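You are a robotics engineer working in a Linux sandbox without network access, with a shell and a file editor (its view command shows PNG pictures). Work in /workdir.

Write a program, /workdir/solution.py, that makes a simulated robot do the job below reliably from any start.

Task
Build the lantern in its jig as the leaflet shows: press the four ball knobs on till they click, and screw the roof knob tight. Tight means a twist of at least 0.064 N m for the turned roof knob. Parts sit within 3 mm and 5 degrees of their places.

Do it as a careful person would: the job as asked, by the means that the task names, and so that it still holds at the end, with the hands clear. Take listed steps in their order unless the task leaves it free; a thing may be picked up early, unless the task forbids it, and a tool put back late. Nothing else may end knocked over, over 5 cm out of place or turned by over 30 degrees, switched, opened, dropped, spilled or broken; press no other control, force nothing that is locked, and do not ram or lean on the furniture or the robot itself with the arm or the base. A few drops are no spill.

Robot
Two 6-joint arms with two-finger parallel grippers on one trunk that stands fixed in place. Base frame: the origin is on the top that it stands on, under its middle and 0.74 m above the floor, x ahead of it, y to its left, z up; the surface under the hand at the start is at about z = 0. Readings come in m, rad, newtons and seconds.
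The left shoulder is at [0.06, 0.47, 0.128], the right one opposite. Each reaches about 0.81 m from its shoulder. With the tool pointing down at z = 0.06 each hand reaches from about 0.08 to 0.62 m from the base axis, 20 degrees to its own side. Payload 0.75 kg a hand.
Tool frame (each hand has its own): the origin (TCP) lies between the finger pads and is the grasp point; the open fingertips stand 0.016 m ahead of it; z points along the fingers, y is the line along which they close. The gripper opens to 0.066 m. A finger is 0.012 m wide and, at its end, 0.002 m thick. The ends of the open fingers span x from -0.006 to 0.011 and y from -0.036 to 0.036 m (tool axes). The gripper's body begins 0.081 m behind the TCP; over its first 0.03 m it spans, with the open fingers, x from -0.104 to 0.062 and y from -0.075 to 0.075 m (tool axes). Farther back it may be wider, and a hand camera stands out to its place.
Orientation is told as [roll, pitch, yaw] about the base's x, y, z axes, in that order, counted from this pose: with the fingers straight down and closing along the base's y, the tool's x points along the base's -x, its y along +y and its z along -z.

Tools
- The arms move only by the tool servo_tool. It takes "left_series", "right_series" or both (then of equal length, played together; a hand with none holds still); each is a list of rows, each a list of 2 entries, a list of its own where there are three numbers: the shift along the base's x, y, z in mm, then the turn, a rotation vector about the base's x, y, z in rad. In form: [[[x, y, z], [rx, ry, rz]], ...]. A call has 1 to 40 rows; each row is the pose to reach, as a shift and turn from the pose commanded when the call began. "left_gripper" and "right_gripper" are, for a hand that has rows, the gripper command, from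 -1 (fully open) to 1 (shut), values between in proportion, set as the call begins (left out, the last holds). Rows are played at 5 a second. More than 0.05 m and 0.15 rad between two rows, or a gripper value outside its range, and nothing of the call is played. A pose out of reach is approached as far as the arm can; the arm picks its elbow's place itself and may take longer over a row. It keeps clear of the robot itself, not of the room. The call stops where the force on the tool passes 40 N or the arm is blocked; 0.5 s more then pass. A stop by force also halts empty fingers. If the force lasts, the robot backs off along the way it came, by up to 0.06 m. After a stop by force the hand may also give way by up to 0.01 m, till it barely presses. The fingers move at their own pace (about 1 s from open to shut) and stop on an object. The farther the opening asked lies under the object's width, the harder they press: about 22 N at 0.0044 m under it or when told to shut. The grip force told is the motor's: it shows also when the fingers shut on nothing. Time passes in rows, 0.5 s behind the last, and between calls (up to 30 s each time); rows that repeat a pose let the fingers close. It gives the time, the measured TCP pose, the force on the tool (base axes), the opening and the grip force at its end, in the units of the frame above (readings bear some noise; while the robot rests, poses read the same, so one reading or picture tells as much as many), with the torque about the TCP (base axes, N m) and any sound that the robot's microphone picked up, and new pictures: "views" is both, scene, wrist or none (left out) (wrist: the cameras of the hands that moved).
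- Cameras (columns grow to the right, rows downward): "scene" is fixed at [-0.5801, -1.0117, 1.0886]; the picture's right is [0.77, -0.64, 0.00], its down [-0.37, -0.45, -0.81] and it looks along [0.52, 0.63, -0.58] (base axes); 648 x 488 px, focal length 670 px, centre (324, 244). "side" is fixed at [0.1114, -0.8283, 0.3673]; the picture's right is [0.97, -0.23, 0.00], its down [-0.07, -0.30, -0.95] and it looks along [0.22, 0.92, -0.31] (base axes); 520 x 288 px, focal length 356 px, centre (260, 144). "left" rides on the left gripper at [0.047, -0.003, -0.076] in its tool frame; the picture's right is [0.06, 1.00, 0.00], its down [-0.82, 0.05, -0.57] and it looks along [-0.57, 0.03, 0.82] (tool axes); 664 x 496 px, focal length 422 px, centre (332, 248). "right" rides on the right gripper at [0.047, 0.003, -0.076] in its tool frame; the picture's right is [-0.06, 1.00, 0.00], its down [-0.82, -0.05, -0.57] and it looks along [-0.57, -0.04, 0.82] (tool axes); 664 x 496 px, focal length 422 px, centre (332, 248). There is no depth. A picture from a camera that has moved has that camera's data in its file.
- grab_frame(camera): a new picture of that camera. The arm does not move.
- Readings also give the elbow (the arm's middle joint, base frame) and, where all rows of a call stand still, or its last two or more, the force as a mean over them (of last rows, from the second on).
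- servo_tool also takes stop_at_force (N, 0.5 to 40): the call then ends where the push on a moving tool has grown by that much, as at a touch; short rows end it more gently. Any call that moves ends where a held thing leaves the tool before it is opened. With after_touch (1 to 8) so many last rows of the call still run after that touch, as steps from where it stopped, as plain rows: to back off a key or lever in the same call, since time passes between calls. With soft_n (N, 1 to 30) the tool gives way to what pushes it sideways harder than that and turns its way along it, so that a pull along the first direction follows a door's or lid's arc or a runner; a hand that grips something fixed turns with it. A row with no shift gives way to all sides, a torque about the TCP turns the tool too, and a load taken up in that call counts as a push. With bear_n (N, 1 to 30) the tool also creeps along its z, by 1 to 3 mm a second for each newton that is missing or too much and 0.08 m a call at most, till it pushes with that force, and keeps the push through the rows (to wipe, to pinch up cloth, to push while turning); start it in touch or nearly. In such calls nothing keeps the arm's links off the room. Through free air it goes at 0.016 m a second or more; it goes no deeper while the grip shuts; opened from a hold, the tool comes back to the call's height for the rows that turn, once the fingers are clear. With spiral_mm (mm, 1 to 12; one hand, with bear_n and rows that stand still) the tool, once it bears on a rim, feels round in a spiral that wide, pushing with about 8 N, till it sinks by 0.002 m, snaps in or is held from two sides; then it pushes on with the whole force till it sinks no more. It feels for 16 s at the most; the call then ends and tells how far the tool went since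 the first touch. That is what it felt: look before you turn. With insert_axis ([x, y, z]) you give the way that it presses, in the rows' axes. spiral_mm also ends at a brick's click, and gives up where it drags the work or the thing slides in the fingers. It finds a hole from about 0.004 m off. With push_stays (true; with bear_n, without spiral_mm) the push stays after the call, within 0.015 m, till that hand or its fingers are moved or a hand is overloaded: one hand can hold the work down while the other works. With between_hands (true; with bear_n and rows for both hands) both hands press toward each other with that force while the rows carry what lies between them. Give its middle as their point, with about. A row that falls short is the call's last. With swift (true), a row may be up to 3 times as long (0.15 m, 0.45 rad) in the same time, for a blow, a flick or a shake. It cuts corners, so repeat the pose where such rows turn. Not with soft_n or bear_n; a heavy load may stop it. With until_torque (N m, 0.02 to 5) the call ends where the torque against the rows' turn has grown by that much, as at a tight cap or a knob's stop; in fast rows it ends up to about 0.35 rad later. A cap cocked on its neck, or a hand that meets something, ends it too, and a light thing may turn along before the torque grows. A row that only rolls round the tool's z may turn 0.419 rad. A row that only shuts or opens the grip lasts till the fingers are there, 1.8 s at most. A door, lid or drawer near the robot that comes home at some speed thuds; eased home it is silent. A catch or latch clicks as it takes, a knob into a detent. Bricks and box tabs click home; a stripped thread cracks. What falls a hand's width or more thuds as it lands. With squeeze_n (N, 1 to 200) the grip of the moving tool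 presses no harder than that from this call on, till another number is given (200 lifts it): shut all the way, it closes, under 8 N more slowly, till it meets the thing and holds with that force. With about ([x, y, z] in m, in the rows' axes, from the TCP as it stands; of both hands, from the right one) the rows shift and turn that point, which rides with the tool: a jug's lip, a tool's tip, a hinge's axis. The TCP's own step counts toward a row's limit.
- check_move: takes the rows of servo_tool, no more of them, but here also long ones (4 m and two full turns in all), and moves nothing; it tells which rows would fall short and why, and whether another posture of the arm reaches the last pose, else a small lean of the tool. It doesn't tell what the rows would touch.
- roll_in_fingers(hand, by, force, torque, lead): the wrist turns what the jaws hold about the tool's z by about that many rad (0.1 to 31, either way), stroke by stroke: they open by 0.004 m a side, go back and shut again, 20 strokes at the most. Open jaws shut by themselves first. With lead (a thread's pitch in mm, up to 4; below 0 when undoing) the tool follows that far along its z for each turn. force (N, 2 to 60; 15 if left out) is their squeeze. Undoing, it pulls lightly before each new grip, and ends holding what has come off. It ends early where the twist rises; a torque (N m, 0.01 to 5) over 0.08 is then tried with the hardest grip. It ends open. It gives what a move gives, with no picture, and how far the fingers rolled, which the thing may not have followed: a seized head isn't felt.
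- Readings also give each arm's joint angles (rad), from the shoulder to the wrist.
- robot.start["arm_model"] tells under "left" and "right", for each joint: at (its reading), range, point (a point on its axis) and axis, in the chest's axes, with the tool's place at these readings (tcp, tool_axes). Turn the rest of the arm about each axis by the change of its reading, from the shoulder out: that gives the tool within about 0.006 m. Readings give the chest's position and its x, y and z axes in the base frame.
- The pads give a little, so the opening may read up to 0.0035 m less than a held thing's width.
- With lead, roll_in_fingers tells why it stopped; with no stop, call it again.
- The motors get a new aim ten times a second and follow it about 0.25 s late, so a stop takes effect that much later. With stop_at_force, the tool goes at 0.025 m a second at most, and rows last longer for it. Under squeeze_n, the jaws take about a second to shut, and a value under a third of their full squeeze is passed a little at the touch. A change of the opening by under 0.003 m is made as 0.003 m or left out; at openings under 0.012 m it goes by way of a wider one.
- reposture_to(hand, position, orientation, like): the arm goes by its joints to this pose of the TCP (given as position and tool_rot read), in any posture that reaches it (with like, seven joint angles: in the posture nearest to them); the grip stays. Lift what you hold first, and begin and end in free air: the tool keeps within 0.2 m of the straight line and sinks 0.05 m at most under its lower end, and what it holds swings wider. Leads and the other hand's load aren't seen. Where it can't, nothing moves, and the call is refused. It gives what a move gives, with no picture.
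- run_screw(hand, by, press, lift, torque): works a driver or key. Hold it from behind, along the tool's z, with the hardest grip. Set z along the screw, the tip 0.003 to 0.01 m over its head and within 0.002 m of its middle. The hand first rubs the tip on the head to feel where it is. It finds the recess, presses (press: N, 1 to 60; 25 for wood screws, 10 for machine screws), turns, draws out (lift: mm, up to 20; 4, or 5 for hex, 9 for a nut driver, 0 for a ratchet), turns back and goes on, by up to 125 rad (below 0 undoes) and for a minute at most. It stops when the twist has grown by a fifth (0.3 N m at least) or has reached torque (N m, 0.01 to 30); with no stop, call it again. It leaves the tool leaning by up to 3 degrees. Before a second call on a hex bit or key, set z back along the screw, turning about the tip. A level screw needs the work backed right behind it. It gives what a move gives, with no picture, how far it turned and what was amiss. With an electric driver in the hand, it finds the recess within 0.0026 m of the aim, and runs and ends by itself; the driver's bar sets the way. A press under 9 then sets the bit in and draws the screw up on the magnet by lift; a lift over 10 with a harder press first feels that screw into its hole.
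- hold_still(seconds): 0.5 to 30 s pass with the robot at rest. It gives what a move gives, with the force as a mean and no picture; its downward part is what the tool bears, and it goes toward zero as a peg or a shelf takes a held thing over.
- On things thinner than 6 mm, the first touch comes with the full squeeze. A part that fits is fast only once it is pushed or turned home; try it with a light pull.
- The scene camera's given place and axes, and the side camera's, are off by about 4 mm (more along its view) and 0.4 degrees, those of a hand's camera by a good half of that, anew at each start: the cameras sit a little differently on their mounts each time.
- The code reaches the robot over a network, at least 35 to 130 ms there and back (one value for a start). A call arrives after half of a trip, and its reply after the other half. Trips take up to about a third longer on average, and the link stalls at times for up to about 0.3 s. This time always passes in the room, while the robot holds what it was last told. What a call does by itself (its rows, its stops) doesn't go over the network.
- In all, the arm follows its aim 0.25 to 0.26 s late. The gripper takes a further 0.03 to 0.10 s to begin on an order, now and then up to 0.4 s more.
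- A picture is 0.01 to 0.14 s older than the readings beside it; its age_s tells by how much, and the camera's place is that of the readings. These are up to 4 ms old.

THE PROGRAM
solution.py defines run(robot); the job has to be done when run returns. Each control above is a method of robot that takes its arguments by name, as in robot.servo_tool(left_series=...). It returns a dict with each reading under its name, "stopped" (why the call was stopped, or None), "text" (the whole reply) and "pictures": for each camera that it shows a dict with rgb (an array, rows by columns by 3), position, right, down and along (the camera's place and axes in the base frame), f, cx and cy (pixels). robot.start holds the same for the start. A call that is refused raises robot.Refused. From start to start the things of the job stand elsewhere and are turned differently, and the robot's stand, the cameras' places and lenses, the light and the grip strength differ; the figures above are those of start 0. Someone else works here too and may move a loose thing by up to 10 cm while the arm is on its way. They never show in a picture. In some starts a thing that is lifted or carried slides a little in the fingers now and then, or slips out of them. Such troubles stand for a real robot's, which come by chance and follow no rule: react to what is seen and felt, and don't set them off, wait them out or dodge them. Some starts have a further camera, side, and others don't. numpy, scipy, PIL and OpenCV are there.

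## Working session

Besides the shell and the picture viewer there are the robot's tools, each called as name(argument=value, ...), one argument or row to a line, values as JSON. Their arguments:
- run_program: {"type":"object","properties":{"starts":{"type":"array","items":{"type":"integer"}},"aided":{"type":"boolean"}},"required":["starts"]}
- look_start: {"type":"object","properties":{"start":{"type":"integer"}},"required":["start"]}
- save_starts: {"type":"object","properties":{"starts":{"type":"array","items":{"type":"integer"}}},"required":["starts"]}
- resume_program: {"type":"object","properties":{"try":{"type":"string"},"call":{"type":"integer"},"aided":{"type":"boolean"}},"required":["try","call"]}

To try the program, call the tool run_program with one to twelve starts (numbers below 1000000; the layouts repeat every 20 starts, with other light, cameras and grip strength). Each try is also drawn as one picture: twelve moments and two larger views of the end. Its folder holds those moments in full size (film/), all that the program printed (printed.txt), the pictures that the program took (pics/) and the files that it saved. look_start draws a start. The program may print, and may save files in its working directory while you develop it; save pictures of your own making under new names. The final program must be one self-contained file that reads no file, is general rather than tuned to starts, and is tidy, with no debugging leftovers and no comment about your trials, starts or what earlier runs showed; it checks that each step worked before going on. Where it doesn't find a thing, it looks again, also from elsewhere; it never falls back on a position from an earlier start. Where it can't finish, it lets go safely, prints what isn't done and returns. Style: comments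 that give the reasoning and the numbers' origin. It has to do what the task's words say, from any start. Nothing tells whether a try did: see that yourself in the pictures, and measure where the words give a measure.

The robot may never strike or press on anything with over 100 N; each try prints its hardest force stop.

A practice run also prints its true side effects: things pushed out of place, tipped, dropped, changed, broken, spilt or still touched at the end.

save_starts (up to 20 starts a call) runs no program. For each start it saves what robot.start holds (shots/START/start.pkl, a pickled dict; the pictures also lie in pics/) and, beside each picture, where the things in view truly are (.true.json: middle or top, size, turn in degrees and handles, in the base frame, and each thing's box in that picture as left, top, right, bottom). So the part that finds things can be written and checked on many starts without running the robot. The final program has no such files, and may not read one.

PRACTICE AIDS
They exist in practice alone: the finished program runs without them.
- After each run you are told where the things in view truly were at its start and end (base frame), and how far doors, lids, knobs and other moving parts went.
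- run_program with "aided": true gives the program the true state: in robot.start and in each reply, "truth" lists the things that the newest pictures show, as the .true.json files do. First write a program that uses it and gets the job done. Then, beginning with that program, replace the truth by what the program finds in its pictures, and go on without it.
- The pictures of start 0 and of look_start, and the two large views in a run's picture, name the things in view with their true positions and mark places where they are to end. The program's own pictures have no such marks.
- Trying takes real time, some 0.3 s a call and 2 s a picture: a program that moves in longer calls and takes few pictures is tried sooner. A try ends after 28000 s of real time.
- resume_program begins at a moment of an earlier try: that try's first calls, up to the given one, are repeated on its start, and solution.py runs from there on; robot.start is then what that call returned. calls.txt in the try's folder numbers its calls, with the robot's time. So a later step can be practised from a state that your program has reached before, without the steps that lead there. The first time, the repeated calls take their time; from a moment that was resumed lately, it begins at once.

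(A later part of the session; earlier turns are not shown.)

```bash
cd /workdir; cat src/e_*.py src/f_*.py src/g_*.py
```

```text
# ---------------------------------------------------------------- one arm

OPEN = 66 * MM
# Joint stiffness (N m/rad) and the half width of the band (rad) in which friction holds a joint
# against its motor, from stepping each joint to and fro.
STIFFNESS = np.array([43, 265, 227, 78, 37, 10.4])
BAND = np.array([4.5, 10, 7.5, 4.5, 4.5, 4.5]) * 1e-3
LEAD = BAND * (0.7, 1.05, 0.8, 0.65, 0.7, 0.75)
# What the calibration leaves unexplained in a new posture: six joint angles and a shift.
SLACK = np.r_[np.array([0.05, 0.05, 0.05, 0.12, 0.15, 0.12]) * DEG, np.full(3, 0.2 * MM)]


def finger_spheres():
    out, z = [], FINGER[0, 4] - 1
    while z > FINGER[-1, 4] + 8:
        x0, x1, y0, y1 = (np.interp(-z, -FINGER[:, 4], FINGER[:, k]) for k in range(4))
        radius = (y1 - y0) / 2
        out += [(x, y0 + radius, z, radius) for x in np.linspace(x0 + 0.8 * radius, x1 - 0.8 * radius, 3)]
        z -= max(1.2 * radius, 3)
    return np.array(out) * MM


# Spheres (x, y, z, radius) that fill a finger, and the rest of the hand: the fingers' rail, the
# camera, the motor, the housing opposite the camera, and the wrist.
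FINGER_SPHERES = finger_spheres()
HAND_SPHERES = MM * np.array(
    [(x, y, -85, 16) for x in (-9, 9) for y in np.linspace(-63, 63, 8)]
    + [(49, 0, -79, 14), (32, 0, -87, 12), (-14, 0, -113, 29), (-52, 0, -115, 20)]
    + [(x, y, z, 22) for x, z in ((-97, -108), (-76, -117)) for y in (-8, 8)]
    + [(0, 0, z, 38) for z in (-140, -170, -200)])


def moved(T, spheres):
    """Spheres carried by one pose or by an array of poses."""
    centres = spheres[:, :3] @ np.swapaxes(T[..., :3, :3], -1, -2) + T[..., None, :3, 3]
    return np.concatenate([centres, np.broadcast_to(spheres[:, 3:], centres.shape[:-1] + (1,))], -1)


def both_fingers(width):
    one = FINGER_SPHERES + (0, width / 2, 0, 0)
    return np.r_[one, one * (1, -1, 1, 1)]


class Arm:
    """Keeps three things apart: what the arm is told, what its motors read, and where it is."""

    def __init__(self, name, start, belief):
        self.name, self.belief = name, belief
        self.chain = Chain(start["arm_model"][name], start["chest position"])
        self.reading = self.reading_in(start)
        self.held = None
        self.claim = []                 # postures it is about to take, which the other arm leaves free
        # Between motor and hand: each joint's zero, its bending under weight, and the foot's place.
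        self.errors = belief.add(np.r_[np.array([0.6, 0.6, 0.8, 1.5, 2, 2]) * DEG,
                                       np.array([0, 0.05, 0.08, 0.4, 0.4, 0.5]) * DEG, np.full(3, 5 * MM)])
        self.slack = belief.add(SLACK)
        self.posture = self.posture_seen = self.chain.joints(self.reading)
        self.weight = self.chain.weight(self.posture)
        self.cache = None, None, None
        mount = inverse(self.reading) @ camera_pose(start["pictures"][name])
        self.camera = Body(belief, name, None, mount, spread(2.5, 0.25), self)
        self.fingers = [Body(belief, "finger", finger_shape(side), pose(), spread(0, 0), self) for side in (1, -1)]
        # Between command and motor: the commanded pose is never told, so it is tracked from the
        # rows. Its error (tool axes) and each joint's sag per N m are learnt from every move.
        self.sag, self.trim = -0.55 / STIFFNESS, np.zeros(6)
        self.command = self.chain.tool(self.posture + self.sag * self.weight)
        self.lag_doubt = np.diag(np.r_[spread(2, 0.4), 0.2 / STIFFNESS]**2)
        self.read(start)

    def reading_in(self, reply):
        angles = Rotation.from_euler("xyz", reply[self.name + "_tool_rot"])
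        return pose(reply[self.name + "_position"], angles.as_matrix() @ DOWN)

    def read(self, reply):
        self.reading = self.reading_in(reply)
        self.posture = self.chain.joints(self.reading)
        self.weight = self.weight_at(self.posture)
        self.width = reply[self.name + "_grip_width"]
        for finger, side in zip(self.fingers, (1, -1)):
            finger.pivot = pose(side * EY * self.width / 2)

    def load_at(self, q):
        if self.held is None:
            return np.zeros(6)
        middle = apply(self.chain.tool(q) @ self.held.local, self.held.shape.centre)
        return -9.81 * self.held.mass * self.chain.jacobian(q, middle)[2]

    def weight_at(self, q):
        return self.chain.weight(q) + self.load_at(q)

    def bend(self, weight):
        errors = self.belief.x[self.errors]
        return errors[:6] + errors[6:12] * weight + self.belief.x[self.slack][:6]

    @property
    def foot(self):
        return pose(self.belief.x[self.errors][12:] + self.belief.x[self.slack][6:])

    @property
    def q(self):
        """The true joint angles."""
        return self.posture + self.bend(self.weight)

    @property
    def T(self):
        """The true tool pose."""
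        q, foot = self.q, self.foot
        key = q.tobytes() + foot.tobytes()
        if key != self.cache[0]:
            self.cache = key, foot @ self.chain.tool(q), self.chain.jacobian(q, -foot[:3, 3])
        return self.cache[1]

    def tool(self, q):
        return self.foot @ self.chain.tool(q)

    def joints(self, T):
        return self.chain.joints(inverse(self.foot) @ T)

    def motion(self):
        self.T
        joints, out = self.cache[2], np.zeros((6, len(self.belief.x)))
        out[:, self.errors] = np.c_[joints, joints * self.weight, np.eye(6, 3)]
        out[:, self.slack] = np.c_[joints, np.eye(6, 3)]
        return out

    def forget_slack(self):
        """The unexplained error is new after a long move and nearly the same after a short one."""
        keep = 0.99 * np.exp(-(norm(self.posture - self.posture_seen) / 0.4)**2)
        self.belief.fade(self.slack, keep, SLACK * np.sqrt(1 - keep**2))
        self.posture_seen = self.posture

    def spheres(self, q):
        """Hand, forearm and upper arm, without the fingers."""
        shoulder, elbow, _, tool = (self.foot @ T for T in self.chain.links(q))
        link = np.array([(x, 0, 0, 0.038) for x in np.linspace(0, 0.26, 7)])
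        return np.concatenate([moved(tool, HAND_SPHERES), moved(elbow, link), moved(shoulder, link[3:])], -2)

    def carried(self):
        """Spheres for the fingers and what they hold, in the tool frame."""
        fingers = both_fingers(self.width)
        if self.held is None:
            return fingers
        # It may slide down by a centimetre on the way.
        slid = inverse(self.T) @ offset(z=-8) @ self.held.T
        return np.r_[fingers, moved(slid, self.held.shape.filling)]

    def rest_for(self, q):
        """The joint command that leaves friction unloaded when the true angles are q."""
        own, load = self.chain.weight(q), self.load_at(q)
        return q - self.bend(own + load) + self.sag * own - load / STIFFNESS + self.trim

    def learn_lag(self, short):
        """After a free move that fell short by these joint angles."""
        axes = np.kron(np.eye(2), self.reading[:3, :3])
        own = self.chain.weight(self.posture)
        H = np.c_[-np.linalg.solve(self.chain.jacobian(self.posture, self.reading[:3, 3]), axes), np.diag(own)]
        gain = self.lag_doubt @ H.T @ np.linalg.inv(H @ self.lag_doubt @ H.T + np.diag((0.7 * BAND)**2))
        step = gain @ (short + self.trim)
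        self.trim = 0.5 * (short + self.trim - H @ step)
        self.lag_doubt -= gain @ H @ self.lag_doubt
        self.lag_doubt[:6, :6] += np.diag(spread(0.1, 0.02)**2)
        self.command = self.command @ pose(step[:3], turn(step[3:6]))
        self.sag += step[6:]

    def lose_command(self):
        """A call that was stopped leaves the command somewhere near the hand."""
        self.command = self.chain.tool(self.rest_for(self.q))
        self.lag_doubt[:6, :6] += np.diag(spread(8, 1.5)**2)


# ---------------------------------------------------------------- the bench

class Part(Body):
    def __init__(self, belief, name, shape, mass, T=None, sigma=spread(0, 0)):
        super().__init__(belief, name, shape, pose() if T is None else T, sigma)
        self.mass = mass
        self.found = T is not None
        self.firm = self.found          # in a rack or built in, so nobody pushes it about
        self.built = False              # in its joint
        self.joint = self.source = None

    @property
    def loose(self):
        return self.found and not (self.firm or self.built or self.arm) and self.name in PATCHES


def block_body(belief, name, position, *blocks):
    shape = Shape()
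    for block in blocks:
        shape.block(*block, edges=False)
    return Body(belief, name, shape, pose(position), spread(0, 0))


class Clutter:
    """Whatever stands on the bench without a model, as columns. Each starts out at full height
    and is cut off where a picture shows bare bench through it."""
    STEP, RISE, LEVELS = 6 * MM, 20 * MM, 10

    def __init__(self):
        self.cells = grid(np.arange(0, 0.7, self.STEP), np.arange(-0.7, 0.6, self.STEP), self.RISE / 2)
        self.levels = np.full(self.cells.shape[:2], self.LEVELS)
        self.looks = np.zeros_like(self.levels)         # pictures that showed the column's foot
        self.distances = None

    def carve(self, view, hidden):
        pale, bright = view.tones
        # The bench's grain changes the brightness by under 7 % from pixel to pixel; edges do more.
        edges = cv2.morphologyEx(np.log(bright), cv2.MORPH_GRADIENT, np.ones((3, 3)))
        bare = (abs(pale) < 0.2) & (bright > 0.3) & (edges < 0.07)
        room = cv2.distanceTransform(bare.astype(np.uint8), cv2.DIST_L2, 3) / view.f
        for level in range(self.LEVELS):
            standing = self.levels > level
            standing[standing] = view.inside(view.project(self.cells[standing] + level * self.RISE * EZ))
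            points = self.cells[standing] + level * self.RISE * EZ
            columns, rows = view.project(points).round().astype(int).T
            clear = room[rows, columns] * norm(points - view.T[:3, 3]) > 0.8 * self.STEP
            self.levels[standing] = np.where(clear, level, self.levels[standing])
            if level == 0:
                standing[standing] = ~clear
                self.looks[standing] += ~hidden(view.T[:3, 3], points[~clear], view.camera.arm)
        # Thin lines are the joints between the bench's planks.
        self.levels *= cv2.morphologyEx(np.uint8(self.levels > 0), cv2.MORPH_OPEN, np.ones((3, 3)))
        self.distances = None

    def clear(self, bodies):
        """Takes out what these bodies account for, with the ground between them."""
        corners = np.vstack([apply(body.T, body.shape.corners) for body in bodies])
        hull = cv2.convexHull(((corners - self.cells[0, 0])[:, 1::-1] / self.STEP).round().astype(np.int32))
        ground = cv2.fillConvexPoly(np.zeros(self.levels.shape, np.uint8), hull, 1)
        self.levels[cv2.polylines(ground, [hull], True, 1, 5) > 0] = 0
        self.distances = None

    def gap(self, spheres):
        """The narrowest gap of each set of spheres."""
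        points = spheres[..., :3].reshape(-1, 3)
        if self.distances is None:
            self.distances = self.STEP * np.array([cv2.distanceTransform(np.uint8(self.levels <= level), cv2.DIST_L2, 5)
                                                   for level in range(self.LEVELS)])
        exact = (points - self.cells[0, 0])[:, :2] / self.STEP
        index = np.clip(exact.round(), 0, np.array(self.levels.shape) - 1).astype(int)
        across = self.distances[:, index[:, 0], index[:, 1]] + norm(exact - index) * self.STEP
        above = np.maximum(points[:, 2] - self.RISE * np.arange(1.5, self.LEVELS + 1)[:, None], 0)
        distance = np.sqrt((np.minimum(across, 1)**2 + above**2).min(0))
        return (distance.reshape(spheres.shape[:-1]) - spheres[..., 3]).min(-1)


class World:
    def __init__(self, start):
        belief = self.belief = Belief()
        self.arms = [Arm(name, start, belief) for name in ("left", "right")]
        self.cameras = {arm.name: arm.camera for arm in self.arms}
        for name, picture in start["pictures"].items():
            if name not in self.cameras:
                self.cameras[name] = Body(belief, name, None, camera_pose(picture), spread((4, 4, 7), 0.4))

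        # The jig, both racks and the frame's rest are screwed to the bench as one station. It is
        # first laid out about the origin; find_station() moves it, and pictures refine each piece.
        level, racked = spread((0.7, 0.7, 0.1), (0, 0, 0.2)), spread((0.7, 0.7, 0.2), 0.3)
        self.jig = Body(belief, "jig", jig_shape(), pose(), spread(0, 0))
        self.base = Part(belief, "base", base_shape(), 0.3, pose(), level)
        self.base.built = True
        self.racks = [Body(belief, "post rack", rack_shape(118, 20, 19.5), offset(20, 155), level),
                      Body(belief, "panel rack", rack_shape(112, 58, 21.5), offset(20, 275), level)]
        post, panel, ball = post_shape(), panel_shape(), ball_shape()
        # Masses in kg, from the volume and the usual density of wood, wax and tin.
        self.posts = [Part(belief, "post", post, 0.03, offset(20 + x, 155, 20), racked) for x in RACK_PLACES]
        self.panels = [Part(belief, "panel", panel, 0.02, offset(20 + x, 275, 5) @ spin(2, 90 * DEG), racked)
                       for x in RACK_PLACES]
        self.frame = Part(belief, "frame", frame_shape(), 0.1, offset(-20, -200, 12), racked)
        self.candle = Part(belief, "candle", candle_shape(), 0.08)
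        self.balls = [Part(belief, "ball knob", ball, 0.004) for _ in range(4)]
        self.roof = Part(belief, "roof", roof_shape(), 0.06)
        self.knob = Part(belief, "roof knob", knob_shape(), 0.012)
        self.parts = [self.base, self.candle, *self.posts, *self.panels, self.frame, *self.balls, self.roof, self.knob]
        self.leaflet = Body(belief, "leaflet", leaflet_shape(), offset(255), spread((6, 8, 0), (0, 0, 1.5)))
        # The trunk is a pole that leans back by 0.3 m for each metre of height.
        self.others = [block_body(belief, "trunk", (0, 0, 0), (46, 32, 0, 35), (32, 46, 0, 35), (30, 30, 35, 100),
                                  *[(30, 22, z, z + 80, (-0.3 * (z - 30), 0)) for z in range(100, 560, 80)])]
        self.others += [block_body(belief, "arm's foot", arm.chain.shoulder * (1, 1, 0), (102, 50, 0, 20),
                                   (50, 102, 0, 20), (78, 78, 0, 20), (62, 62, 20, 80), (48, 48, 80, 150))
                        for arm in self.arms]
        self.clutter = Clutter()
        for body in self.others:
            self.clutter.clear([body])

    @property
    def bodies(self):
        return [self.jig, *self.racks, self.leaflet, *self.others] + [p for p in self.parts if p.found]

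    @property
    def landmarks(self):
        return [self.jig, *self.racks] + [p for p in self.parts if p.firm]

    def loosen_together(self, bodies, shift, angle):
        """They may have slid (mm) and turned (degrees) on the bench as one."""
        common = np.c_[np.eye(6, 2) * shift * MM, np.r_[np.cross(self.jig.T[:3, 3], EZ), EZ] * angle * DEG]
        shares = np.zeros((len(self.belief.x), 3))
        for body in bodies:
            shares[body.slot] = np.linalg.solve(body.motion()[:, body.slot], common)
        self.belief.P += shares @ shares.T

    def shake(self):
        """After a touch, the base may have moved within its play in the jig, and each part in its joint."""
        built = [part for part in self.parts if part.built and not part.arm]
        self.loosen_together(built, 0.4, 0.3)
        for part in built[1:]:
            part.loosen(spread((0.25, 0.25, 0.1), (0.25, 0.25, 0.5)))

    def other(self, arm):
        return self.arms[arm is self.arms[0]]

    def occluders(self, without=None):
        """A function that tells which points are hidden from an eye, as things stand now."""
        spheres = {arm: arm.spheres(arm.q) for arm in self.arms if arm is not without}
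        solids = self.bodies + [finger for arm in spheres for finger in arm.fingers]
        bounds = np.array([np.r_[body.middle, body.shape.radius + 0.02] for body in solids])

        def crossed(eye, points, balls):
            rays, centres = points - eye, balls[:, :3] - eye
            along, length = rays @ centres.T, dot(rays, rays)[:, None]
            reach = np.clip(along / length, 0, 1)
            return dot(centres, centres) - 2 * reach * along + reach**2 * length < balls[:, 3]**2

        def hidden(eye, points, own_arm=None, subject=None, through=()):
            out = np.zeros(len(points), bool)
            for arm, balls in spheres.items():
                out |= crossed(eye, points, balls[len(HAND_SPHERES) * (arm is own_arm):]).any(1)
            for body, near in zip(solids, crossed(eye, points, bounds).T):
                near = near & ~out
                if near.any() and body not in through and not (body is subject and body.name == "finger"):
                    back = inverse(body.T)
                    out[near] = body.shape.hides(apply(back, eye), apply(back, points[near]))
            return out
        return hidden

    def orient(self, pictures):
        """Starts a fit in which each camera is placed by the landmarks that it sees."""
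        for arm in self.arms:
            arm.forget_slack()
        fit = Fit(self.belief, self.occluders())
        fit.views = [View(picture, self.cameras[name]) for name, picture in pictures.items()]
        landmarks = self.landmarks
        for view in fit.views:
            view.marks = fit.add([(view, body) for body in landmarks], 0.5)
        return fit


# ---------------------------------------------------------------- finding things

def station_guess(world, view):
    """Where the dark brown tops of jig, racks and frame best match the picture, seen from above."""
    step = 4 * MM
    cells = grid(np.arange(-0.3, 1.0, step), np.arange(-0.8, 0.8, step), 22 * MM)
    pixels = view.project(cells)
    pale, bright = view.tones_at(pixels)
    evidence = np.float32(view.inside(pixels) * (pale < 0.2) * np.clip((0.6 - bright) / 0.2, -1, 1))
    span = np.arange(-100, 101) * step
    best = -np.inf, None
    for yaw in np.arange(-44, 45, 2) * DEG:
        spots = grid(span, span, 0)
        tops = np.zeros(spots.shape[:2], np.float32)
        for body in world.jig, world.frame, *world.racks:
            local = apply(inverse(body.T) @ world.jig.T @ spin(2, -yaw), spots)
            for centre, half in body.shape.boxes:
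                tops[(abs(local - centre) < half)[..., :2].all(-1)] = 1
        score = cv2.matchTemplate(evidence, tops - cv2.GaussianBlur(tops, (0, 0), 8), cv2.TM_CCORR)
        if score.max() > best[0]:
            i, j = np.unravel_index(score.argmax(), score.shape)
            best = score.max(), pose(cells[i + 100, j + 100] * (1, 1, 0)) @ spin(2, yaw)
    return best[1]


def place_station(world, T):
    """Moves the station there, with an error that all its pieces share."""
    move = T @ inverse(world.jig.T)
    for body in world.landmarks + [world.leaflet]:
        body.pivot = move @ body.pivot
    world.loosen_together(world.landmarks, 14, 1.5)


def leaflet_guess(world, views):
    """Where, behind the station, the pictures are white within the leaflet's rim and not beyond it."""
    rim = world.leaflet.shape.edges[::3]
    inward = 12 * MM * unit(rim[:, 2])
    places = grid(np.arange(0.12, 0.36, 0.008), np.arange(-0.25, 0.25, 0.008), 0).reshape(-1, 1, 3)
    scores = np.zeros(len(places))
    for view in views:
        for side in 1, 3, -1, -3:
            pixels = view.project(apply(world.jig.T, places + rim[:, 0] + side * inward))
            pale, bright = view.tones_at(pixels)
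            scores += np.sign(side) * np.sum(view.inside(pixels) * ((pale > 0.15) * np.minimum(bright, 1) - 0.4), 1)
    return world.jig.T @ pose(places[scores.argmax(), 0])


# The loose parts are all paler than the bench. For each: the height of the pale patch's middle (m),
# its area (square m), and the turns worth trying.
PATCHES = {"ball knob": (0.012, 3.2e-4, [0]), "roof knob": (0.027, 5.5e-4, [0]),
           "candle": (0.062, 18e-4, [0]), "roof": (0.030, 50e-4, [0, 30, 60])}
STANDING = spread((2.5, 2.5, 0), (0, 0, 2))


def likeness(outline):
    """From 0 to 1: the edges are where the model has them, and it is pale, not dark or red, within."""
    middle = outline.view.project(outline.body.middle)
    spokes = outline.pixels - middle
    pale, bright = outline.view.tones_at(middle + np.multiply.outer((0.2, 0.5, 0.8), spokes))
    foreign = np.mean((bright < 0.2) | (pale < -0.3))
    score = agreement([outline]) * min(1, np.mean(pale > 0.1) / 0.5) * max(0, 1 - 4 * foreign)
    if outline.body.name == "ball knob":
        # Any round white bulge has a ball's outline; only a ball has bare bench all round it.
        around, _ = outline.view.tones_at(middle + np.multiply.outer((1.25, 1.5), spokes))
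        score *= np.mean((abs(around) < 0.2).all(0)) * min(1, np.percentile(bright, 90) / 0.85)
    return score


def try_part(view, hidden, part, T, sigma):
    """Fits a copy of the part near T, leaving the belief alone. Gives its pose, its likeness, and
    how much of it the picture shows."""
    scratch = Belief()
    fixed = copy.copy(view)
    fixed.camera = Body(scratch, "camera", None, view.T, spread(0, 0))
    body = Body(scratch, part.name, part.shape, T, sigma)

    def by_itself(eye, points, *_):
        return part.shape.hides(apply(inverse(body.T), eye), apply(inverse(body.T), points))

    def by_anything(eye, points, *_):
        return by_itself(eye, points) | hidden(eye, points, view.camera.arm, part, through=[part])

    outlines = Fit(scratch, by_anything).add([(fixed, body)], 0.3)
    if not outlines:
        return T, 0.0, 0.0
    points = apply(body.T, part.shape.edges_from(apply(inverse(body.T), view.T[:3, 3]))[:, 0])
    return body.T, likeness(outlines[0]), len(outlines[0]) / np.sum(~by_itself(view.T[:3, 3], points))


def pale_patches(view, known):
    """Middle and area (pixels) of each pale patch that is not on one of the known bodies."""
    pale, bright = view.tones
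    mask = ((pale > 0.2) & (bright > 0.33)).astype(np.uint8)
    for body in known:
        corners = apply(body.T, body.shape.corners)
        corners = corners[(corners - view.T[:3, 3]) @ view.T[:3, 2] > 0.01]
        if len(corners) > 2:
            cv2.fillConvexPoly(mask, cv2.convexHull(view.project(corners).round().astype(np.int32)), 0)
    mask = cv2.morphologyEx(mask, cv2.MORPH_OPEN, np.ones((4, 4)))
    mask = cv2.morphologyEx(mask, cv2.MORPH_CLOSE, np.ones((3, 3)))
    _, _, stats, middles = cv2.connectedComponentsWithStats(mask)
    return zip(middles[1:] - 1, stats[1:, cv2.CC_STAT_AREA])


def sightings(world, view, hidden, kinds):
    """Likeness and pose of whatever looks like one of these parts standing on the bench."""
    known = [part for part in world.parts if part.found and not part.shape.dark] + [world.leaflet]
    for middle, area in pale_patches(view, known):
        for part in kinds:
            height, usual, yaws = PATCHES[part.name]
            spot = view.on_level(middle, height)
            depth = (spot - view.T[:3, 3]) @ view.T[:3, 2]
            size = area * (depth / view.f)**2 * depth / norm(spot - view.T[:3, 3])
            if depth < 0.7 and 0.35 < size / usual < 2.4 and not hidden(view.T[:3, 3], spot[None], view.camera.arm)[0]:
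                sigma = spread(np.array([1, 1, 0]) * 0.2 * np.sqrt(usual) / MM, (0, 0, 4 * (len(yaws) - 1)))
                for yaw in yaws:
                    T, score, shown = try_part(view, hidden, part, pose(spot * (1, 1, 0)) @ spin(2, yaw * DEG), sigma)
                    if shown > 0.65:
                        yield score, part.name, T


def take_stock(world, view, hidden):
    """Drops the loose parts that are no longer where they were, and adopts missing ones that show."""
    for part in world.parts:
        if part.loose and view.inside(view.project(part.middle)) and norm(part.middle - view.T[:3, 3]) < 0.5:
            _, score, shown = try_part(view, hidden, part, part.T, STANDING)
            if shown > 0.8 and score < 0.3:
                note('gone', part.name, part.T[:2, 3] / MM, score)  #dev
                part.found = False
    kinds = {part.name: part for part in world.parts if not part.found and part.name in PATCHES}
    for score, name, T in sorted(sightings(world, view, hidden, kinds.values()), key=lambda s: -s[0]):
        part = next((p for p in world.parts if p.name == name and not p.found), None)
        if score > 0.45: note('sight', name, T[:2, 3] / MM, '%.2f' % score)  #dev
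        if part and score > 0.58 and Space(world).gap(moved(T, part.shape.filling)) > -5 * MM:
            part.put(T, STANDING)
            part.found = True
            world.clutter.clear([part])
```

```bash
cd /workdir; cat src/h_*.py src/i_*.py
```

```text
# ---------------------------------------------------------------- planning

FAR = 40 * MM           # gaps wider than this are all alike
MARGIN = 16 * MM        # kept in fast moves, in which the hand strays by up to about 10 mm


def rows_needed(arm, a, b):
    """Rows from posture a to b: a row may take 50 mm and 0.15 rad, and these keep a reserve."""
    tools = arm.tool(np.linspace(a, b, 9))
    steps = np.array([difference(*pair) for pair in zip(tools[1:], tools)])
    return 8 * max(norm(steps[:, :3]).max() / (44 * MM), norm(steps[:, 3:]).max() / 0.135, abs(b - a).max() / 1.6)


class Space:
    """What one arm has to keep clear of, as things stand now."""

    def __init__(self, world, arm=None, ignore=()):
        self.things = [(body.middle, inverse(body.T), body.shape) for body in world.bodies
                       if not body.arm and body not in ignore]
        if arm:
            other = world.other(arm)
            self.arm, self.carried, self.clutter = arm, arm.carried(), world.clutter
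            self.other = np.vstack([np.r_[other.spheres(q), moved(other.tool(q), other.carried()[1::3])]
                                    for q in [other.q, *other.claim]])

    def gap(self, spheres):
        """The narrowest gap of each set of spheres."""
        points, radii = spheres[..., :3].reshape(-1, 3), spheres[..., 3].ravel()
        distance = np.minimum(points[:, 2], radii + FAR)
        for middle, back, shape in self.things:
            near = np.flatnonzero(norm(points - middle) < shape.radius + distance)
            if len(near):
                beyond = abs(apply(back, points[near])[:, None] - shape.boxes[:, 0]) - shape.boxes[:, 1]
                signed = norm(np.maximum(beyond, 0)) + np.minimum(beyond.max(-1), 0)
                distance[near] = np.minimum(distance[near], signed.min(1))
        return (distance - radii).reshape(spheres.shape[:-1]).min(-1)

    def other_gap(self, spheres):
        """The same for the other arm, which gets a wider berth."""
        points, centres = spheres[..., :3], self.other[:, :3]
        squares = dot(points, points)[..., None] - 2 * points @ centres.T + dot(centres, centres)
        return ((np.sqrt(abs(squares)) - self.other[:, 3]).min(-1) - spheres[..., 3]).min(-1) - 15 * MM

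    def spheres(self, q):
        return np.concatenate([self.arm.spheres(q), moved(self.arm.tool(q), self.carried)], -2)

    def clearance(self, q):
        spheres = self.spheres(q)
        return np.min([self.gap(spheres), self.other_gap(spheres), self.clutter.gap(spheres)], 0)

    def route(self, goal, random, tries=300):
        """Postures that lead to the goal by straight lines in joint space, or None."""
        arm = self.arm
        ends = np.array([arm.q, goal])
        end_gaps = self.clearance(ends) - 1.5 * MM

        def free(a, b):
            # An end that is close to something may be left or neared at a slant.
            path = np.linspace(a, b, 3 + int(norm(b - a) / 0.035))
            need = np.minimum((end_gaps + 0.06 * norm(path[:, None] - ends)).min(1), MARGIN)
            return (arm.chain.outreach(path).min() > 0.08
                    and all((self.clearance(path[k::3]) > need[k::3]).all() for k in range(3)))

        def raised(q, height):
            straight = arm.joints(shifted(arm.tool(q), height * EZ))
            if arm.chain.allows(straight) and norm(straight - q) < 1:
                return straight
            return np.clip(q + height / 0.5 * np.array([0, -1, 0, 0, 0, 0]), arm.chain.low, arm.chain.high)

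        def shortened(path):
            out, i = [], 0
            while i < len(path) - 1:
                i = next(j for j in range(len(path) - 1, i, -1) if j == i + 1 or free(path[i], path[j]))
                out.append(path[i])
            return out

        if free(*ends):
            return [goal]
        # Grow a tree of paths from each end, first straight up and then at random, till they meet.
        trees = [[ends[0]]], [[ends[1]]]
        for attempt in range(tries):
            side = attempt % 2
            if attempt < 8:
                path, q = trees[side][0], raised(ends[side], (0.04, 0.09, 0.15, 0.22)[attempt // 2])
            else:
                q = raised(ends[0] + random.random() * (ends[1] - ends[0]), 0.15) + 0.35 * random.standard_normal(6)
                q = np.clip(q, arm.chain.low, arm.chain.high)
                path = min(trees[side], key=lambda p: norm(p[-1] - q))
                q = path[-1] + (q - path[-1]) * min(1, 0.6 / norm(q - path[-1]))
            if free(path[-1], q):
                trees[side].append(path + [q])
                others = trees[1 - side]
                meet = others[-1] if attempt < 8 else min(others, key=lambda p: norm(p[-1] - q))
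                if free(q, meet[-1]):
                    return shortened((path + [q] + meet[::-1])[::1 - 2 * side])
        return None


def vantages(world, arm, points, weights, distances, elevations, random, liking=None):
    """Postures from which the arm's camera sees most of the weighted points, best first. With
    several rows of weights, it has to see some of each."""
    count = 4000
    weights = np.atleast_2d(weights).T / np.sum(weights, -1)
    aims = points[random.choice(len(points), (count, 3), p=weights.mean(1))].mean(1)
    elevation, azimuth = random.uniform(*elevations, count) * DEG, random.uniform(-np.pi, np.pi, count)
    cameras = spin(2, azimuth) @ spin(1, np.pi / 2 + elevation) @ spin(2, random.uniform(-np.pi, np.pi, count))
    cameras[:, :3, 3] = aims - cameras[:, :3, 2] * random.uniform(*distances, (count, 1))
    cameras = cameras @ spin(0, random.uniform(-0.3, 0.15, count))
    cameras[0] = arm.camera.T
    tools = cameras @ inverse(arm.camera.local)
    postures = arm.joints(tools)
    # The hand stays above the tallest loose part, in case that has been moved unseen.
    able = arm.chain.allows(postures) & (tools[:, 2, 3] > 0.1)
    cameras, postures = cameras[able], postures[able]

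    # In the picture, and not behind the open fingers, which fill its lower corners.
    local = (points - cameras[:, None, :3, 3]) @ cameras[:, :3, :3]
    across, down = np.moveaxis(local[..., :2] / np.maximum(local[..., 2:], 1e-3), -1, 0)
    framed = (abs(across) < 0.72) & (abs(down) < 0.53) & ((down < -0.3) | (abs(across) < 0.28 + 0.36 * down))
    worth = framed * np.minimum(distances[0] / norm(local), 1)
    ease = 1 / (1 + 0.25 * abs(postures - arm.q).max(1)**0.5)
    if liking:
        ease *= liking(cameras[:, :3, 3])

    def merit(shown):
        return np.prod(shown @ weights, -1)**(1 / weights.shape[1])

    space, hidden, rated = Space(world, arm), world.occluders(without=arm), []
    space.carried = both_fingers(OPEN)
    hopes = ease * merit(worth)
    for batch in np.array_split(np.argsort(-hopes), 1 + len(hopes) // 40):
        if not len(batch) or len(rated) > 5 and hopes[batch[0]] < 1.1 * max(rated)[0]:
            break
        for i in batch[space.clearance(postures[batch]) > MARGIN + 6 * MM]:
            if hopes[i] > 0:
                worth[i, framed[i]] *= ~hidden(cameras[i, :3, 3], points[framed[i]])
                rated.append((ease[i] * merit(worth[i]), i))
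    return [postures[i] for value, i in sorted(rated, reverse=True)[:8] if value > 0]


PAD = np.array([2.5, 0, 12]) * MM       # middle of the patch by which a fingertip grips

# For each part: its width between the fingers (mm), how many turns about its axis leave it the
# same, and the places (mm) where the fingers may close on it along its y.
GRIPS = {
    "candle": (48, 18, [(0, 0, 42)]),
    "post": (22, 4, [(0, 0, 94)]),
    "panel": (4, 2, [(x, 0, z) for z in (104, 108, 112) for x in (0, -12, 12, -24, 24)]),
    "frame": (35, 4, [(0, y, 1.5) for y in (-57.5, 57.5)]),
    "ball knob": (22, 18, [(0, 0, 8.5)]),
    "roof": (32, 4, [(0, 0, 50)]),
    "roof knob": (28, 18, [(0, 0, 7.5)]),
}
LIFT = 35               # mm; enough to clear the racks

Plan = collections.namedtuple("Plan", "cost arm grip pick place")


def strain(arm, q):
    """Small for postures far from the stops and from a straight elbow or wrist."""
    room = np.minimum(q - arm.chain.low, arm.chain.high - q)
    return np.where(arm.chain.allows(q), np.exp(-abs(room) / (12 * DEG)) @ [0.3, 0.3, 1, 0.3, 1, 0.3]
                    + 0.1 * q[..., 3]**2, np.inf)


def grip_at(spot, lean):
    return offset(*spot) @ spin(1, lean) @ pose(rotation=DOWN) @ pose(-PAD)


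def plan_grip(world, part, seat, lift, depth):
    """The best way to take the part and set it on its seat with one grip, or None. The far side of
    the jig is only within reach if the hand leans, which it may do about the line of closing.
    `grip` is the tool's pose on the part, once that is turned by `pick` and the seat by `place`."""
    width, count, spots = GRIPS[part.name]
    turns = spin(2, np.arange(count) * 2 * np.pi / count)
    choices = list(itertools.product(spots, np.arange(-60, 61, 5) * DEG))
    grips = np.array([grip_at(*choice) for choice in choices])
    dislike = np.array([1.2 * lean**2 + norm(np.subtract(spot, spots[0]) / (40, 1e3, 10)) for spot, lean in choices])
    space, plans = Space(world, ignore=[part]), []
    for arm in world.arms:
        ends = []
        for T, rise, spare in (part.T, lift, 20), (seat, depth, 8):
            tools = T @ turns @ grips[:, None]
            q = arm.joints(np.array([tools, offset(z=rise) @ tools, tools @ offset(z=-50)]))
            ends.append((strain(arm, q).max(0), q, both_fingers(min(OPEN, (width + spare) * MM))))
        # With the elbow bent by less than about 55 degrees, fine steps scatter too much for a joint.
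        ends[1][0][:] += np.exp((40 * DEG - ends[1][1][1, ..., 2]) / (12 * DEG))
        both = np.isfinite(ends[0][0].min(1) + ends[1][0].min(1))
        for cost, q, fingers in ends:
            able = np.isfinite(cost) & both[:, None]
            if able.any():
                tips, rest = moved(arm.tool(q[0, able]), fingers), arm.spheres(q[0, able])
                close, wide = space.gap(tips + (0, 0, 2 * MM, 0)) / MM, space.gap(rest) / MM
                cost[able] += np.where((close > 1.5) & (wide > 5), 0, np.inf)
                cost[able] += np.exp(-abs(close) / 3) + 2 * np.exp(-abs(wide) / 8)
                # The clutter's map errs on the large side, so it deters but does not forbid.
                for spheres, berth in (tips[:, ::2], 3 * MM), (rest, 10 * MM), (arm.spheres(q[2, able]), 10 * MM):
                    cost[able] += np.logaddexp(0, (berth - world.clutter.gap(spheres)) / (4 * MM))
        total = dislike + ends[0][0].min(1) + ends[1][0].min(1)
        best = total.argmin()
        if np.isfinite(total[best]):
            plans.append(Plan(total[best], arm, grips[best], *(turns[cost[best].argmin()] for cost, _, _ in ends)))
    return min(plans, key=lambda plan: plan.cost, default=None)


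def plan_stroke(world, axis):
    """The arm and grip that turn a knob at `axis` farthest, and by what angle to either side.
    The roof is often too high and far for a hand that points straight down, so the wrist cannot
    simply roll: the hand leans, and circles round the knob."""
    space, strokes = Space(world, ignore=[world.knob]), []
    angles = np.arange(0, 136, 3) * DEG
    for arm, lean in itertools.product(world.arms, np.arange(-45, 46, 5) * DEG):
        x, y, _ = axis[:3, 3] - apply(arm.foot, arm.chain.shoulder)
        grip = spin(2, np.arctan2(y, x)) @ grip_at((0, 0, 8), lean)
        q = arm.joints(axis @ spin(2, np.array([angles, -angles])) @ grip)
        good = arm.chain.allows(q) & (q[..., 2] > 32 * DEG) & (space.gap(arm.spheres(q)) > MARGIN)
        good[:, 1:] &= abs(np.diff(q, axis=1)).max(-1) < 0.3
        reach = np.r_[0, angles][np.argmin(np.r_[good.all(0), False])]
        if reach > 25 * DEG:
            strokes.append((2 * reach - 1.5 * lean**2 + 0.5 * q[0, 0, 2], arm, grip, reach))
    return max(strokes, key=lambda stroke: stroke[0])[1:] if strokes else None


# ---------------------------------------------------------------- moving and looking

class Trouble(Exception):
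    """A step did not work; the text says what was seen or felt."""


def eased(count):
    """Shares of the way for each row, with a gentle start and end."""
    speeds = np.minimum(np.minimum(np.arange(1, count + 1), np.arange(count, 0, -1)), 3)
    return np.cumsum(speeds) / speeds.sum()


def opening(arm, width):
    return {arm.name + "_gripper": float(np.clip(1 - 2 * width / OPEN, -1, 1))}


class Rig:
    def __init__(self, robot):
        self.robot = robot
        self.world = World(robot.start)
        self.random = np.random.default_rng(1)
        self.sounds = ""

    def play(self, paths, **options):
        """Sends each arm's commanded poses as one call."""
        for arm, poses in paths.items():
            steps = [difference(T, arm.command) for T in poses]
            options[arm.name + "_series"] = [[(s[:3] / MM).tolist(), s[3:].tolist()] for s in steps]
        try:
            reply = self.robot.servo_tool(**options)
        except self.robot.Refused as refusal:
            raise Trouble(f"a move was refused: {refusal}") from refusal
        self.sounds += f" {reply.get('heard') or ''}"
        for arm in self.world.arms:
            arm.read(reply)
        for arm, poses in paths.items():
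            arm.command = poses[-1]
            if reply["stopped"]:
                arm.lose_command()
        return reply

    def follow(self, arm, postures, torques=0.0, **options):
        """Through these true postures. Each joint is led by its friction while it moves, and that
        lead is taken off in the last row, so that the arm does not creep on."""
        headings = np.clip(np.diff(np.r_[[arm.q], postures], axis=0) / 1.5e-3, -1, 1)
        headings[-1] = np.clip((postures[-1] - np.r_[[arm.q], postures][-4:][0]) / 1.5e-3, -1, 1)
        rests = np.array([arm.rest_for(q) for q in postures]) + torques / STIFFNESS
        led = rests + LEAD * headings
        poses = [arm.command]
        for T in arm.chain.tool(np.r_[led, led[-1:], rests[-1:]]):
            way = difference(T, poses[-1])
            count = 1 + int(max(norm(way[:3]) / 0.049, norm(way[3:]) / 0.145))
            poses += [nudged(poses[-1], way * (k + 1) / count) for k in range(count)]
        poses = np.array(poses[1:])
        for part in np.array_split(poses, 1 + (len(poses) - 1) // 40):
            reply = self.play({arm: part}, **options)
            if reply["stopped"]:
                raise Trouble(f"the {arm.name} arm stopped: {reply['stopped']}")
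        return reply

    def travel(self, arm, goal, then=(), **options):
        """Round all that is known. The other arm draws back if it is in the way, also of the
        postures that are to follow."""
        postures = np.array([goal, *then])
        space = Space(self.world, arm)
        crowded = space.other_gap(space.spheres(postures)).min() < MARGIN
        route = None if crowded else space.route(goal, self.random, tries=12)
        if route is None:
            if not self.draw_back(self.world.other(arm)):
                self.draw_back(arm)
                self.draw_back(self.world.other(arm))
            route = Space(self.world, arm).route(goal, self.random)
        self.drive(arm, route, **options)

    def draw_back(self, arm):
        """To a folded posture over the arm's own foot, pointing ahead."""
        goal = np.r_[np.array([0, -120, 105, 0, 90]) * DEG, np.clip(arm.q[5], -2, 2)]
        route = Space(self.world, arm).route(goal, self.random) if norm(goal - arm.q) > 0.1 else []
        self.drive(arm, route or [])
        return route is not None

    def drive(self, arm, route, **options):
        if route is None:
            raise Trouble(f"no free way for the {arm.name} arm")
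        for q in route:
            count = int(np.ceil(rows_needed(arm, arm.q, q))) + 2
            self.follow(arm, arm.q + np.outer(eased(count), q - arm.q), **options)
            arm.learn_lag(q - arm.q)

    def glide(self, arm, T, step=12 * MM, **options):
        """In a straight line to a true pose."""
        start = arm.T
        way = difference(T, start)
        count = 2 + int(max(norm(way[:3]) / step, norm(way[3:]) / 0.1))
        return self.follow(arm, arm.joints(np.array([nudged(start, way * share) for share in eased(count)])), **options)

    def settle(self, arm, T, point, tolerance, tries=10):
        """Brings a point of the tool frame, and the tool's turn, to within the tolerances of T.
        Every joint that is moved lands about 1 mrad off, so as few as possible are."""
        subsets = np.array(list(itertools.product((0, 1), repeat=6)))[1:]
        for attempt in range(tries + 1):
            here = arm.T @ pose(point)
            error = difference(T @ pose(point), here) / tolerance
            if abs(error).max() < 1 or attempt == tries:
                note('  settle', attempt, error * tolerance / spread(1, 1))  #dev
                return abs(error).max() < 1
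            J = arm.chain.jacobian(arm.q, here[:3, 3]) / tolerance[:, None] * subsets[:, None]
            steps = np.linalg.solve(J.swapaxes(1, 2) @ J + np.eye(6) / 0.1**2, (error @ J)[..., None])
            left = error - (J @ steps)[..., 0]
            step = steps[np.argmin((left**4).sum(1) + 0.04 * subsets.sum(1)), :, 0]
            goal = arm.q + step
            self.follow(arm, np.linspace(arm.q, goal, 2 + int(abs(step).max() / 0.01))[1:])
            if VERBOSE: note('   step', error * tolerance / spread(1, 1), step * 1e3, (goal - arm.q) * 1e3)  #dev
            arm.trim = np.clip(arm.trim + 0.6 * (goal - arm.q), -1.2 * BAND, 1.2 * BAND)

    def look(self, *arms):
        reply = self.play({arm: [arm.command] for arm in arms}, views="wrist")
        fit = self.world.orient({arm.name: reply["pictures"][arm.name] for arm in arms})
        for view in fit.views:
            self.world.clutter.carve(view, fit.hidden)
        return fit

    def grip(self, arm, width, **options):
        """The fingers take up to a second, and may start half a second late."""
        rows = 4 + int(5 * abs(width - arm.width) / OPEN)
        return self.play({arm: [arm.command] * rows}, **opening(arm, width), **options)

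    def view_from(self, arm, points, weights, distances, elevations, liking=None):
        """Takes the arm to where its camera sees these points well."""
        for q in vantages(self.world, arm, points, weights, distances, elevations, self.random, liking):
            if norm(q - arm.q) < 0.01 and arm.width > OPEN - 4 * MM:
                return True
            route = Space(self.world, arm).route(q, self.random, tries=40)
            if route:
                self.drive(arm, route[:-1])
                self.drive(arm, route[-1:], **opening(arm, OPEN))
                return True
        return False
VERBOSE = False  #dev
```

```bash
cd /workdir; cat src/j_*.py src/k_*.py
```

```text
# ---------------------------------------------------------------- the lantern

# seat(): the pose of the part that goes there, from its mates as they stand now. spots: where on
# the part it enters. depth: mm from first touch to seat; over: mm above first touch at which it
# is clear of everything. tolerance: for the aim.
Joint = collections.namedtuple("Joint", "name seat mates spots depth over tolerance")


def assembly(world):
    """The leaflet's steps 2 to 8, each as its parts and their joints. Step 1, the base, is in the jig."""
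    base, frame, roof = world.base, world.frame, world.roof

    def aim(*degrees):
        return spread((0.45, 0.45, 1.7), degrees)       # the joints have about half a millimetre of play

    def socket(corner):
        return base.T @ offset(*corner * PITCH, BASE_TOP)

    def dowel(post):
        return apply(post.T, (POST_LENGTH + 15) * MM * EZ)

    def grooves(one, other):
        ends = []
        for post, facing in (one, other), (other, one):
            mouths = apply(post.T @ spin(2, np.pi / 4), circle(8.5, POST_LENGTH, count=4) * MM)
            ends.append(mouths[norm(mouths - dowel(facing)).argmin()])
        along = ends[1] - ends[0]
        return pose(np.mean(ends, 0) - POST_LENGTH * MM * EZ) @ spin(2, np.arctan2(along[1], along[0]))

    def on_dowels():
        tops = apply(inverse(base.T), [dowel(post) for post in posts])
        twist = np.mean([a * y - b * x for (a, b), (x, y, _) in zip(CORNERS, tops)]) / (2 * PITCH * MM)
        return base.T @ offset(*tops.mean(0)[:2] / MM, BASE_TOP + POST_LENGTH) @ spin(2, twist)

    def on_dowel(post):
        return pose(dowel(post) - (15 - FRAME_THICKNESS) * MM * EZ)

    middle = np.zeros((1, 3))
    yield [world.candle], [Joint("well", lambda: base.T @ offset(z=19), [base], circle(24, 0, count=4) * MM,
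                                 7, 25, aim(1, 1, 5))]
    yield world.posts, [Joint(f"socket {k}", functools.partial(socket, corner), [base], middle - 14 * MM * EZ,
                              14, 25, aim(0.8, 0.8, 0.8)) for k, corner in enumerate(CORNERS)]
    posts = sorted(world.posts, key=lambda post: post.joint)
    sides = [[posts[k - 1], posts[k]] for k in range(4)]
    yield world.panels, [Joint(f"side {k}", functools.partial(grooves, *side), side, np.array([-EX, EX]) * 48 * MM,
                               POST_LENGTH, 33, aim(0.8, 0.8, 0.35)) for k, side in enumerate(sides)]
    yield [frame], [Joint("dowels", on_dowels, posts, rectangle(PITCH, PITCH, 0) * MM,
                          20, 20, aim(0.8, 0.8, 0.35))]
    yield world.balls, [Joint(f"dowel {k}", functools.partial(on_dowel, post), [post], middle,
                              10, 20, aim(1.5, 1.5, 5)) for k, post in enumerate(posts)]
    yield [roof], [Joint("opening", lambda: frame.T @ offset(z=2), [frame], rectangle(39, 39, 0) * MM,
                         8, 25, aim(1, 1, 0.5))]
    # The knob slips over the stud's tip by 2.3 mm; from there on it has to be turned.
    yield [world.knob], [Joint("stud", lambda: roof.T @ offset(z=STUD_TOP - 2.3), [roof], middle,
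                               2.3, 20, aim(1, 1, 5))]


# ---------------------------------------------------------------- looking round

def told(tag, fit, part, before):  #dev
    note(' ', tag, part.name, fit.scores.astype(int), [len(o) for o in fit.sought], 'marks', [int(100 * agreement(v.marks)) for v in fit.views], 'by', difference(part.T, before) / spread(1, 1), *(['hand', part.belief.x[part.slot] / spread(1, 1)] if part.arm else []))  #dev
    snap(tag, fit, fit.sought)  #dev
def surface_points(body):
    return apply(body.T, np.r_[body.shape.edges[::2, 0], body.shape.corners])


class Surveyor(Rig):
    def find_station(self):
        """The fixed camera gives the station's place roughly, and the hands' cameras confirm it."""
        state = self.robot.start
        for _ in range(3):
            world, scene = self.world, state["pictures"]["scene"]
            place_station(world, station_guess(world, View(scene, world.cameras["scene"])))
            fit = world.orient({"scene": scene, **state["pictures"]})
            scores = sorted(agreement(view.marks) for view in fit.views)
            for view in fit.views:
                if view.camera.arm:
                    fit.add([(view, finger) for finger in view.camera.arm.fingers], 0.6)
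            world.leaflet.pivot = leaflet_guess(world, fit.views)
            fit.add([(view, world.leaflet) for view in fit.views], 0.4)
            snap('start', fit)  #dev
            note('station', world.jig.T[:2, 3] / MM, np.array(scores) * 100)  #dev
            world.clutter.clear(world.landmarks)
            world.clutter.clear([world.leaflet])
            if scores[-2] > 0.55:
                return
            # The arms may hide too much of it.
            for arm in world.arms:
                self.draw_back(arm)
            state = {**state, **self.play({arm: [arm.command] for arm in world.arms}, views="both")}
            self.world = World(state)
        raise Trouble("the jig and the racks are nowhere to be seen")

    def look_down(self, cells, weights, side=None):
        """One picture from above, by the arm that has most to look at. Tells how well it shows each cell."""
        world = self.world
        shares = [weights * (0.01 + (norm(cells - arm.chain.shoulder) < 0.68)) for arm in world.arms]
        side = np.argmax([share.sum() for share in shares]) if side is None else side
        arm = world.arms[side]
        eye = arm.camera.T[:3, 3]

        def elsewhere(eyes):
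            return np.minimum(norm(eyes - eye) / 0.12, 1)

        if not self.view_from(arm, cells, shares[side], (0.32, 0.46), (50, 90), elsewhere):
            self.draw_back(world.other(arm))
            self.view_from(arm, cells, shares[side], (0.32, 0.55), (40, 90), elsewhere)
        fit = self.look(arm)
        view = fit.views[0]
        fit.add([(view, finger) for finger in arm.fingers], 0.6)
        take_stock(world, view, fit.hidden)
        snap('survey', fit)  #dev
        shown = view.inside(view.project(cells), 20) & ~fit.hidden(view.T[:3, 3], cells, arm)
        return shown * np.minimum(1, 0.42 / norm(cells - view.T[:3, 3]))**3

    def survey(self, wanted, near=None, least=0):
        """Looks over the bench from ever new places until the wanted parts are found, and then at
        what seems to stand close to them."""
        world, clutter = self.world, self.world.clutter
        cells = grid(np.arange(0.02, 0.7, 0.025), np.arange(-0.6, 0.61, 0.025), 12 * MM).reshape(-1, 3)
        cells = cells[Space(world).gap(np.c_[cells, 0 * cells[:, 0]][:, None]) > 11 * MM]
        weights = 1 / (1 + (norm(cells - world.jig.middle) / 0.45)**6)
        if near is not None:
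            weights = 0.02 * weights + np.exp(-(norm((cells - near)[:, :2]) / 0.12)**2)
        for count in range(24):
            if count >= least and all(part.found for part in wanted):
                break
            weights *= 1 - 0.75 * self.look_down(cells, weights, count % 2 if count < least else None)
        note('survey', count)  #dev
        for _ in range(4):
            weights = np.zeros(clutter.levels.shape)
            for part in wanted:
                weights += part.loose * np.maximum(1 - norm(clutter.cells - part.T[:3, 3]) / 0.2, 0)
            weights *= (clutter.levels > 3) & (clutter.looks < 4)
            note('clutter %.0f' % weights.sum())  #dev
            if weights.sum() < 5:
                break
            self.look_down(clutter.cells[weights > 0] + 40 * MM * EZ, weights[weights > 0])

    def watch(self, watcher, part, mates, spots, used):
        """Brings a hand's camera to where it sees the part and its mates, above all near these
        spots, from a side not yet used."""
        groups = [surface_points(part)] + ([np.vstack([surface_points(mate) for mate in mates])] if mates else [])
        points, middle = np.vstack(groups), spots.mean(0)
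        weights = []
        for k, group in enumerate(groups):
            member = np.repeat(np.arange(len(groups)), [len(g) for g in groups]) == k
            near = member[:, None] * np.exp(-norm(points[:, None] - spots) / (15 * MM))
            weights.append((near / near.sum(0)).mean(1) + 0.5 * member / len(group))

        def liking(eyes):
            bearings = unit((eyes - middle)[:, :2])
            fresh = np.prod([1 - 0.8 * (bearings @ old)**2 for old in used[-2:]], axis=0)
            if part.shape.dark:
                # A panel has to show its face, and not against the dark room behind the robot.
                fresh = fresh * (0.05 + (bearings @ part.T[:2, 1])**2) * np.where(bearings[:, 0] > 0.3, 0.5, 1)
            return fresh

        self.view_from(watcher, points, np.array(weights), (0.19, 0.32), (18, 50), liking)
        used.append(unit((watcher.camera.T[:3, 3] - middle)[:2]))

    def locate(self, part, arms, doubts, least=0.5):
        """Refines a part that stands in the room. False if these hands' cameras do not show it."""
        firm, part.firm = part.firm, False
        fit = self.look(*arms)
        part.firm = firm
        before = part.T  #dev
        found = fit.seek(part, doubts, least)
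        told('locate', fit, part, before)  #dev
        return found

    def inspect(self, part, doubts):
        """The same, from up to three places chosen for it."""
        near, far = sorted(self.world.arms, key=lambda arm: norm(arm.chain.shoulder - part.middle))
        used = []
        for arm in near, far, near:
            self.watch(arm, part, [], part.middle[None], used)
            if self.locate(part, [arm], doubts, 0.6):
                return True
        return False

    def search(self, part):
        """For a part that is not where it was thought to be."""
        note('SEARCH', part.name)  #dev
        if part.name in PATCHES:
            part.found = False
            self.survey([part], part.T[:3, 3])
        else:
            part.found = True
            part.found = self.inspect(part, [spread(0.3, 0.3), spread(2, 2), spread((10, 10, 4), (3, 3, 8))])
        if not part.found:
            raise Trouble(f"a {part.name} is nowhere to be seen")
```

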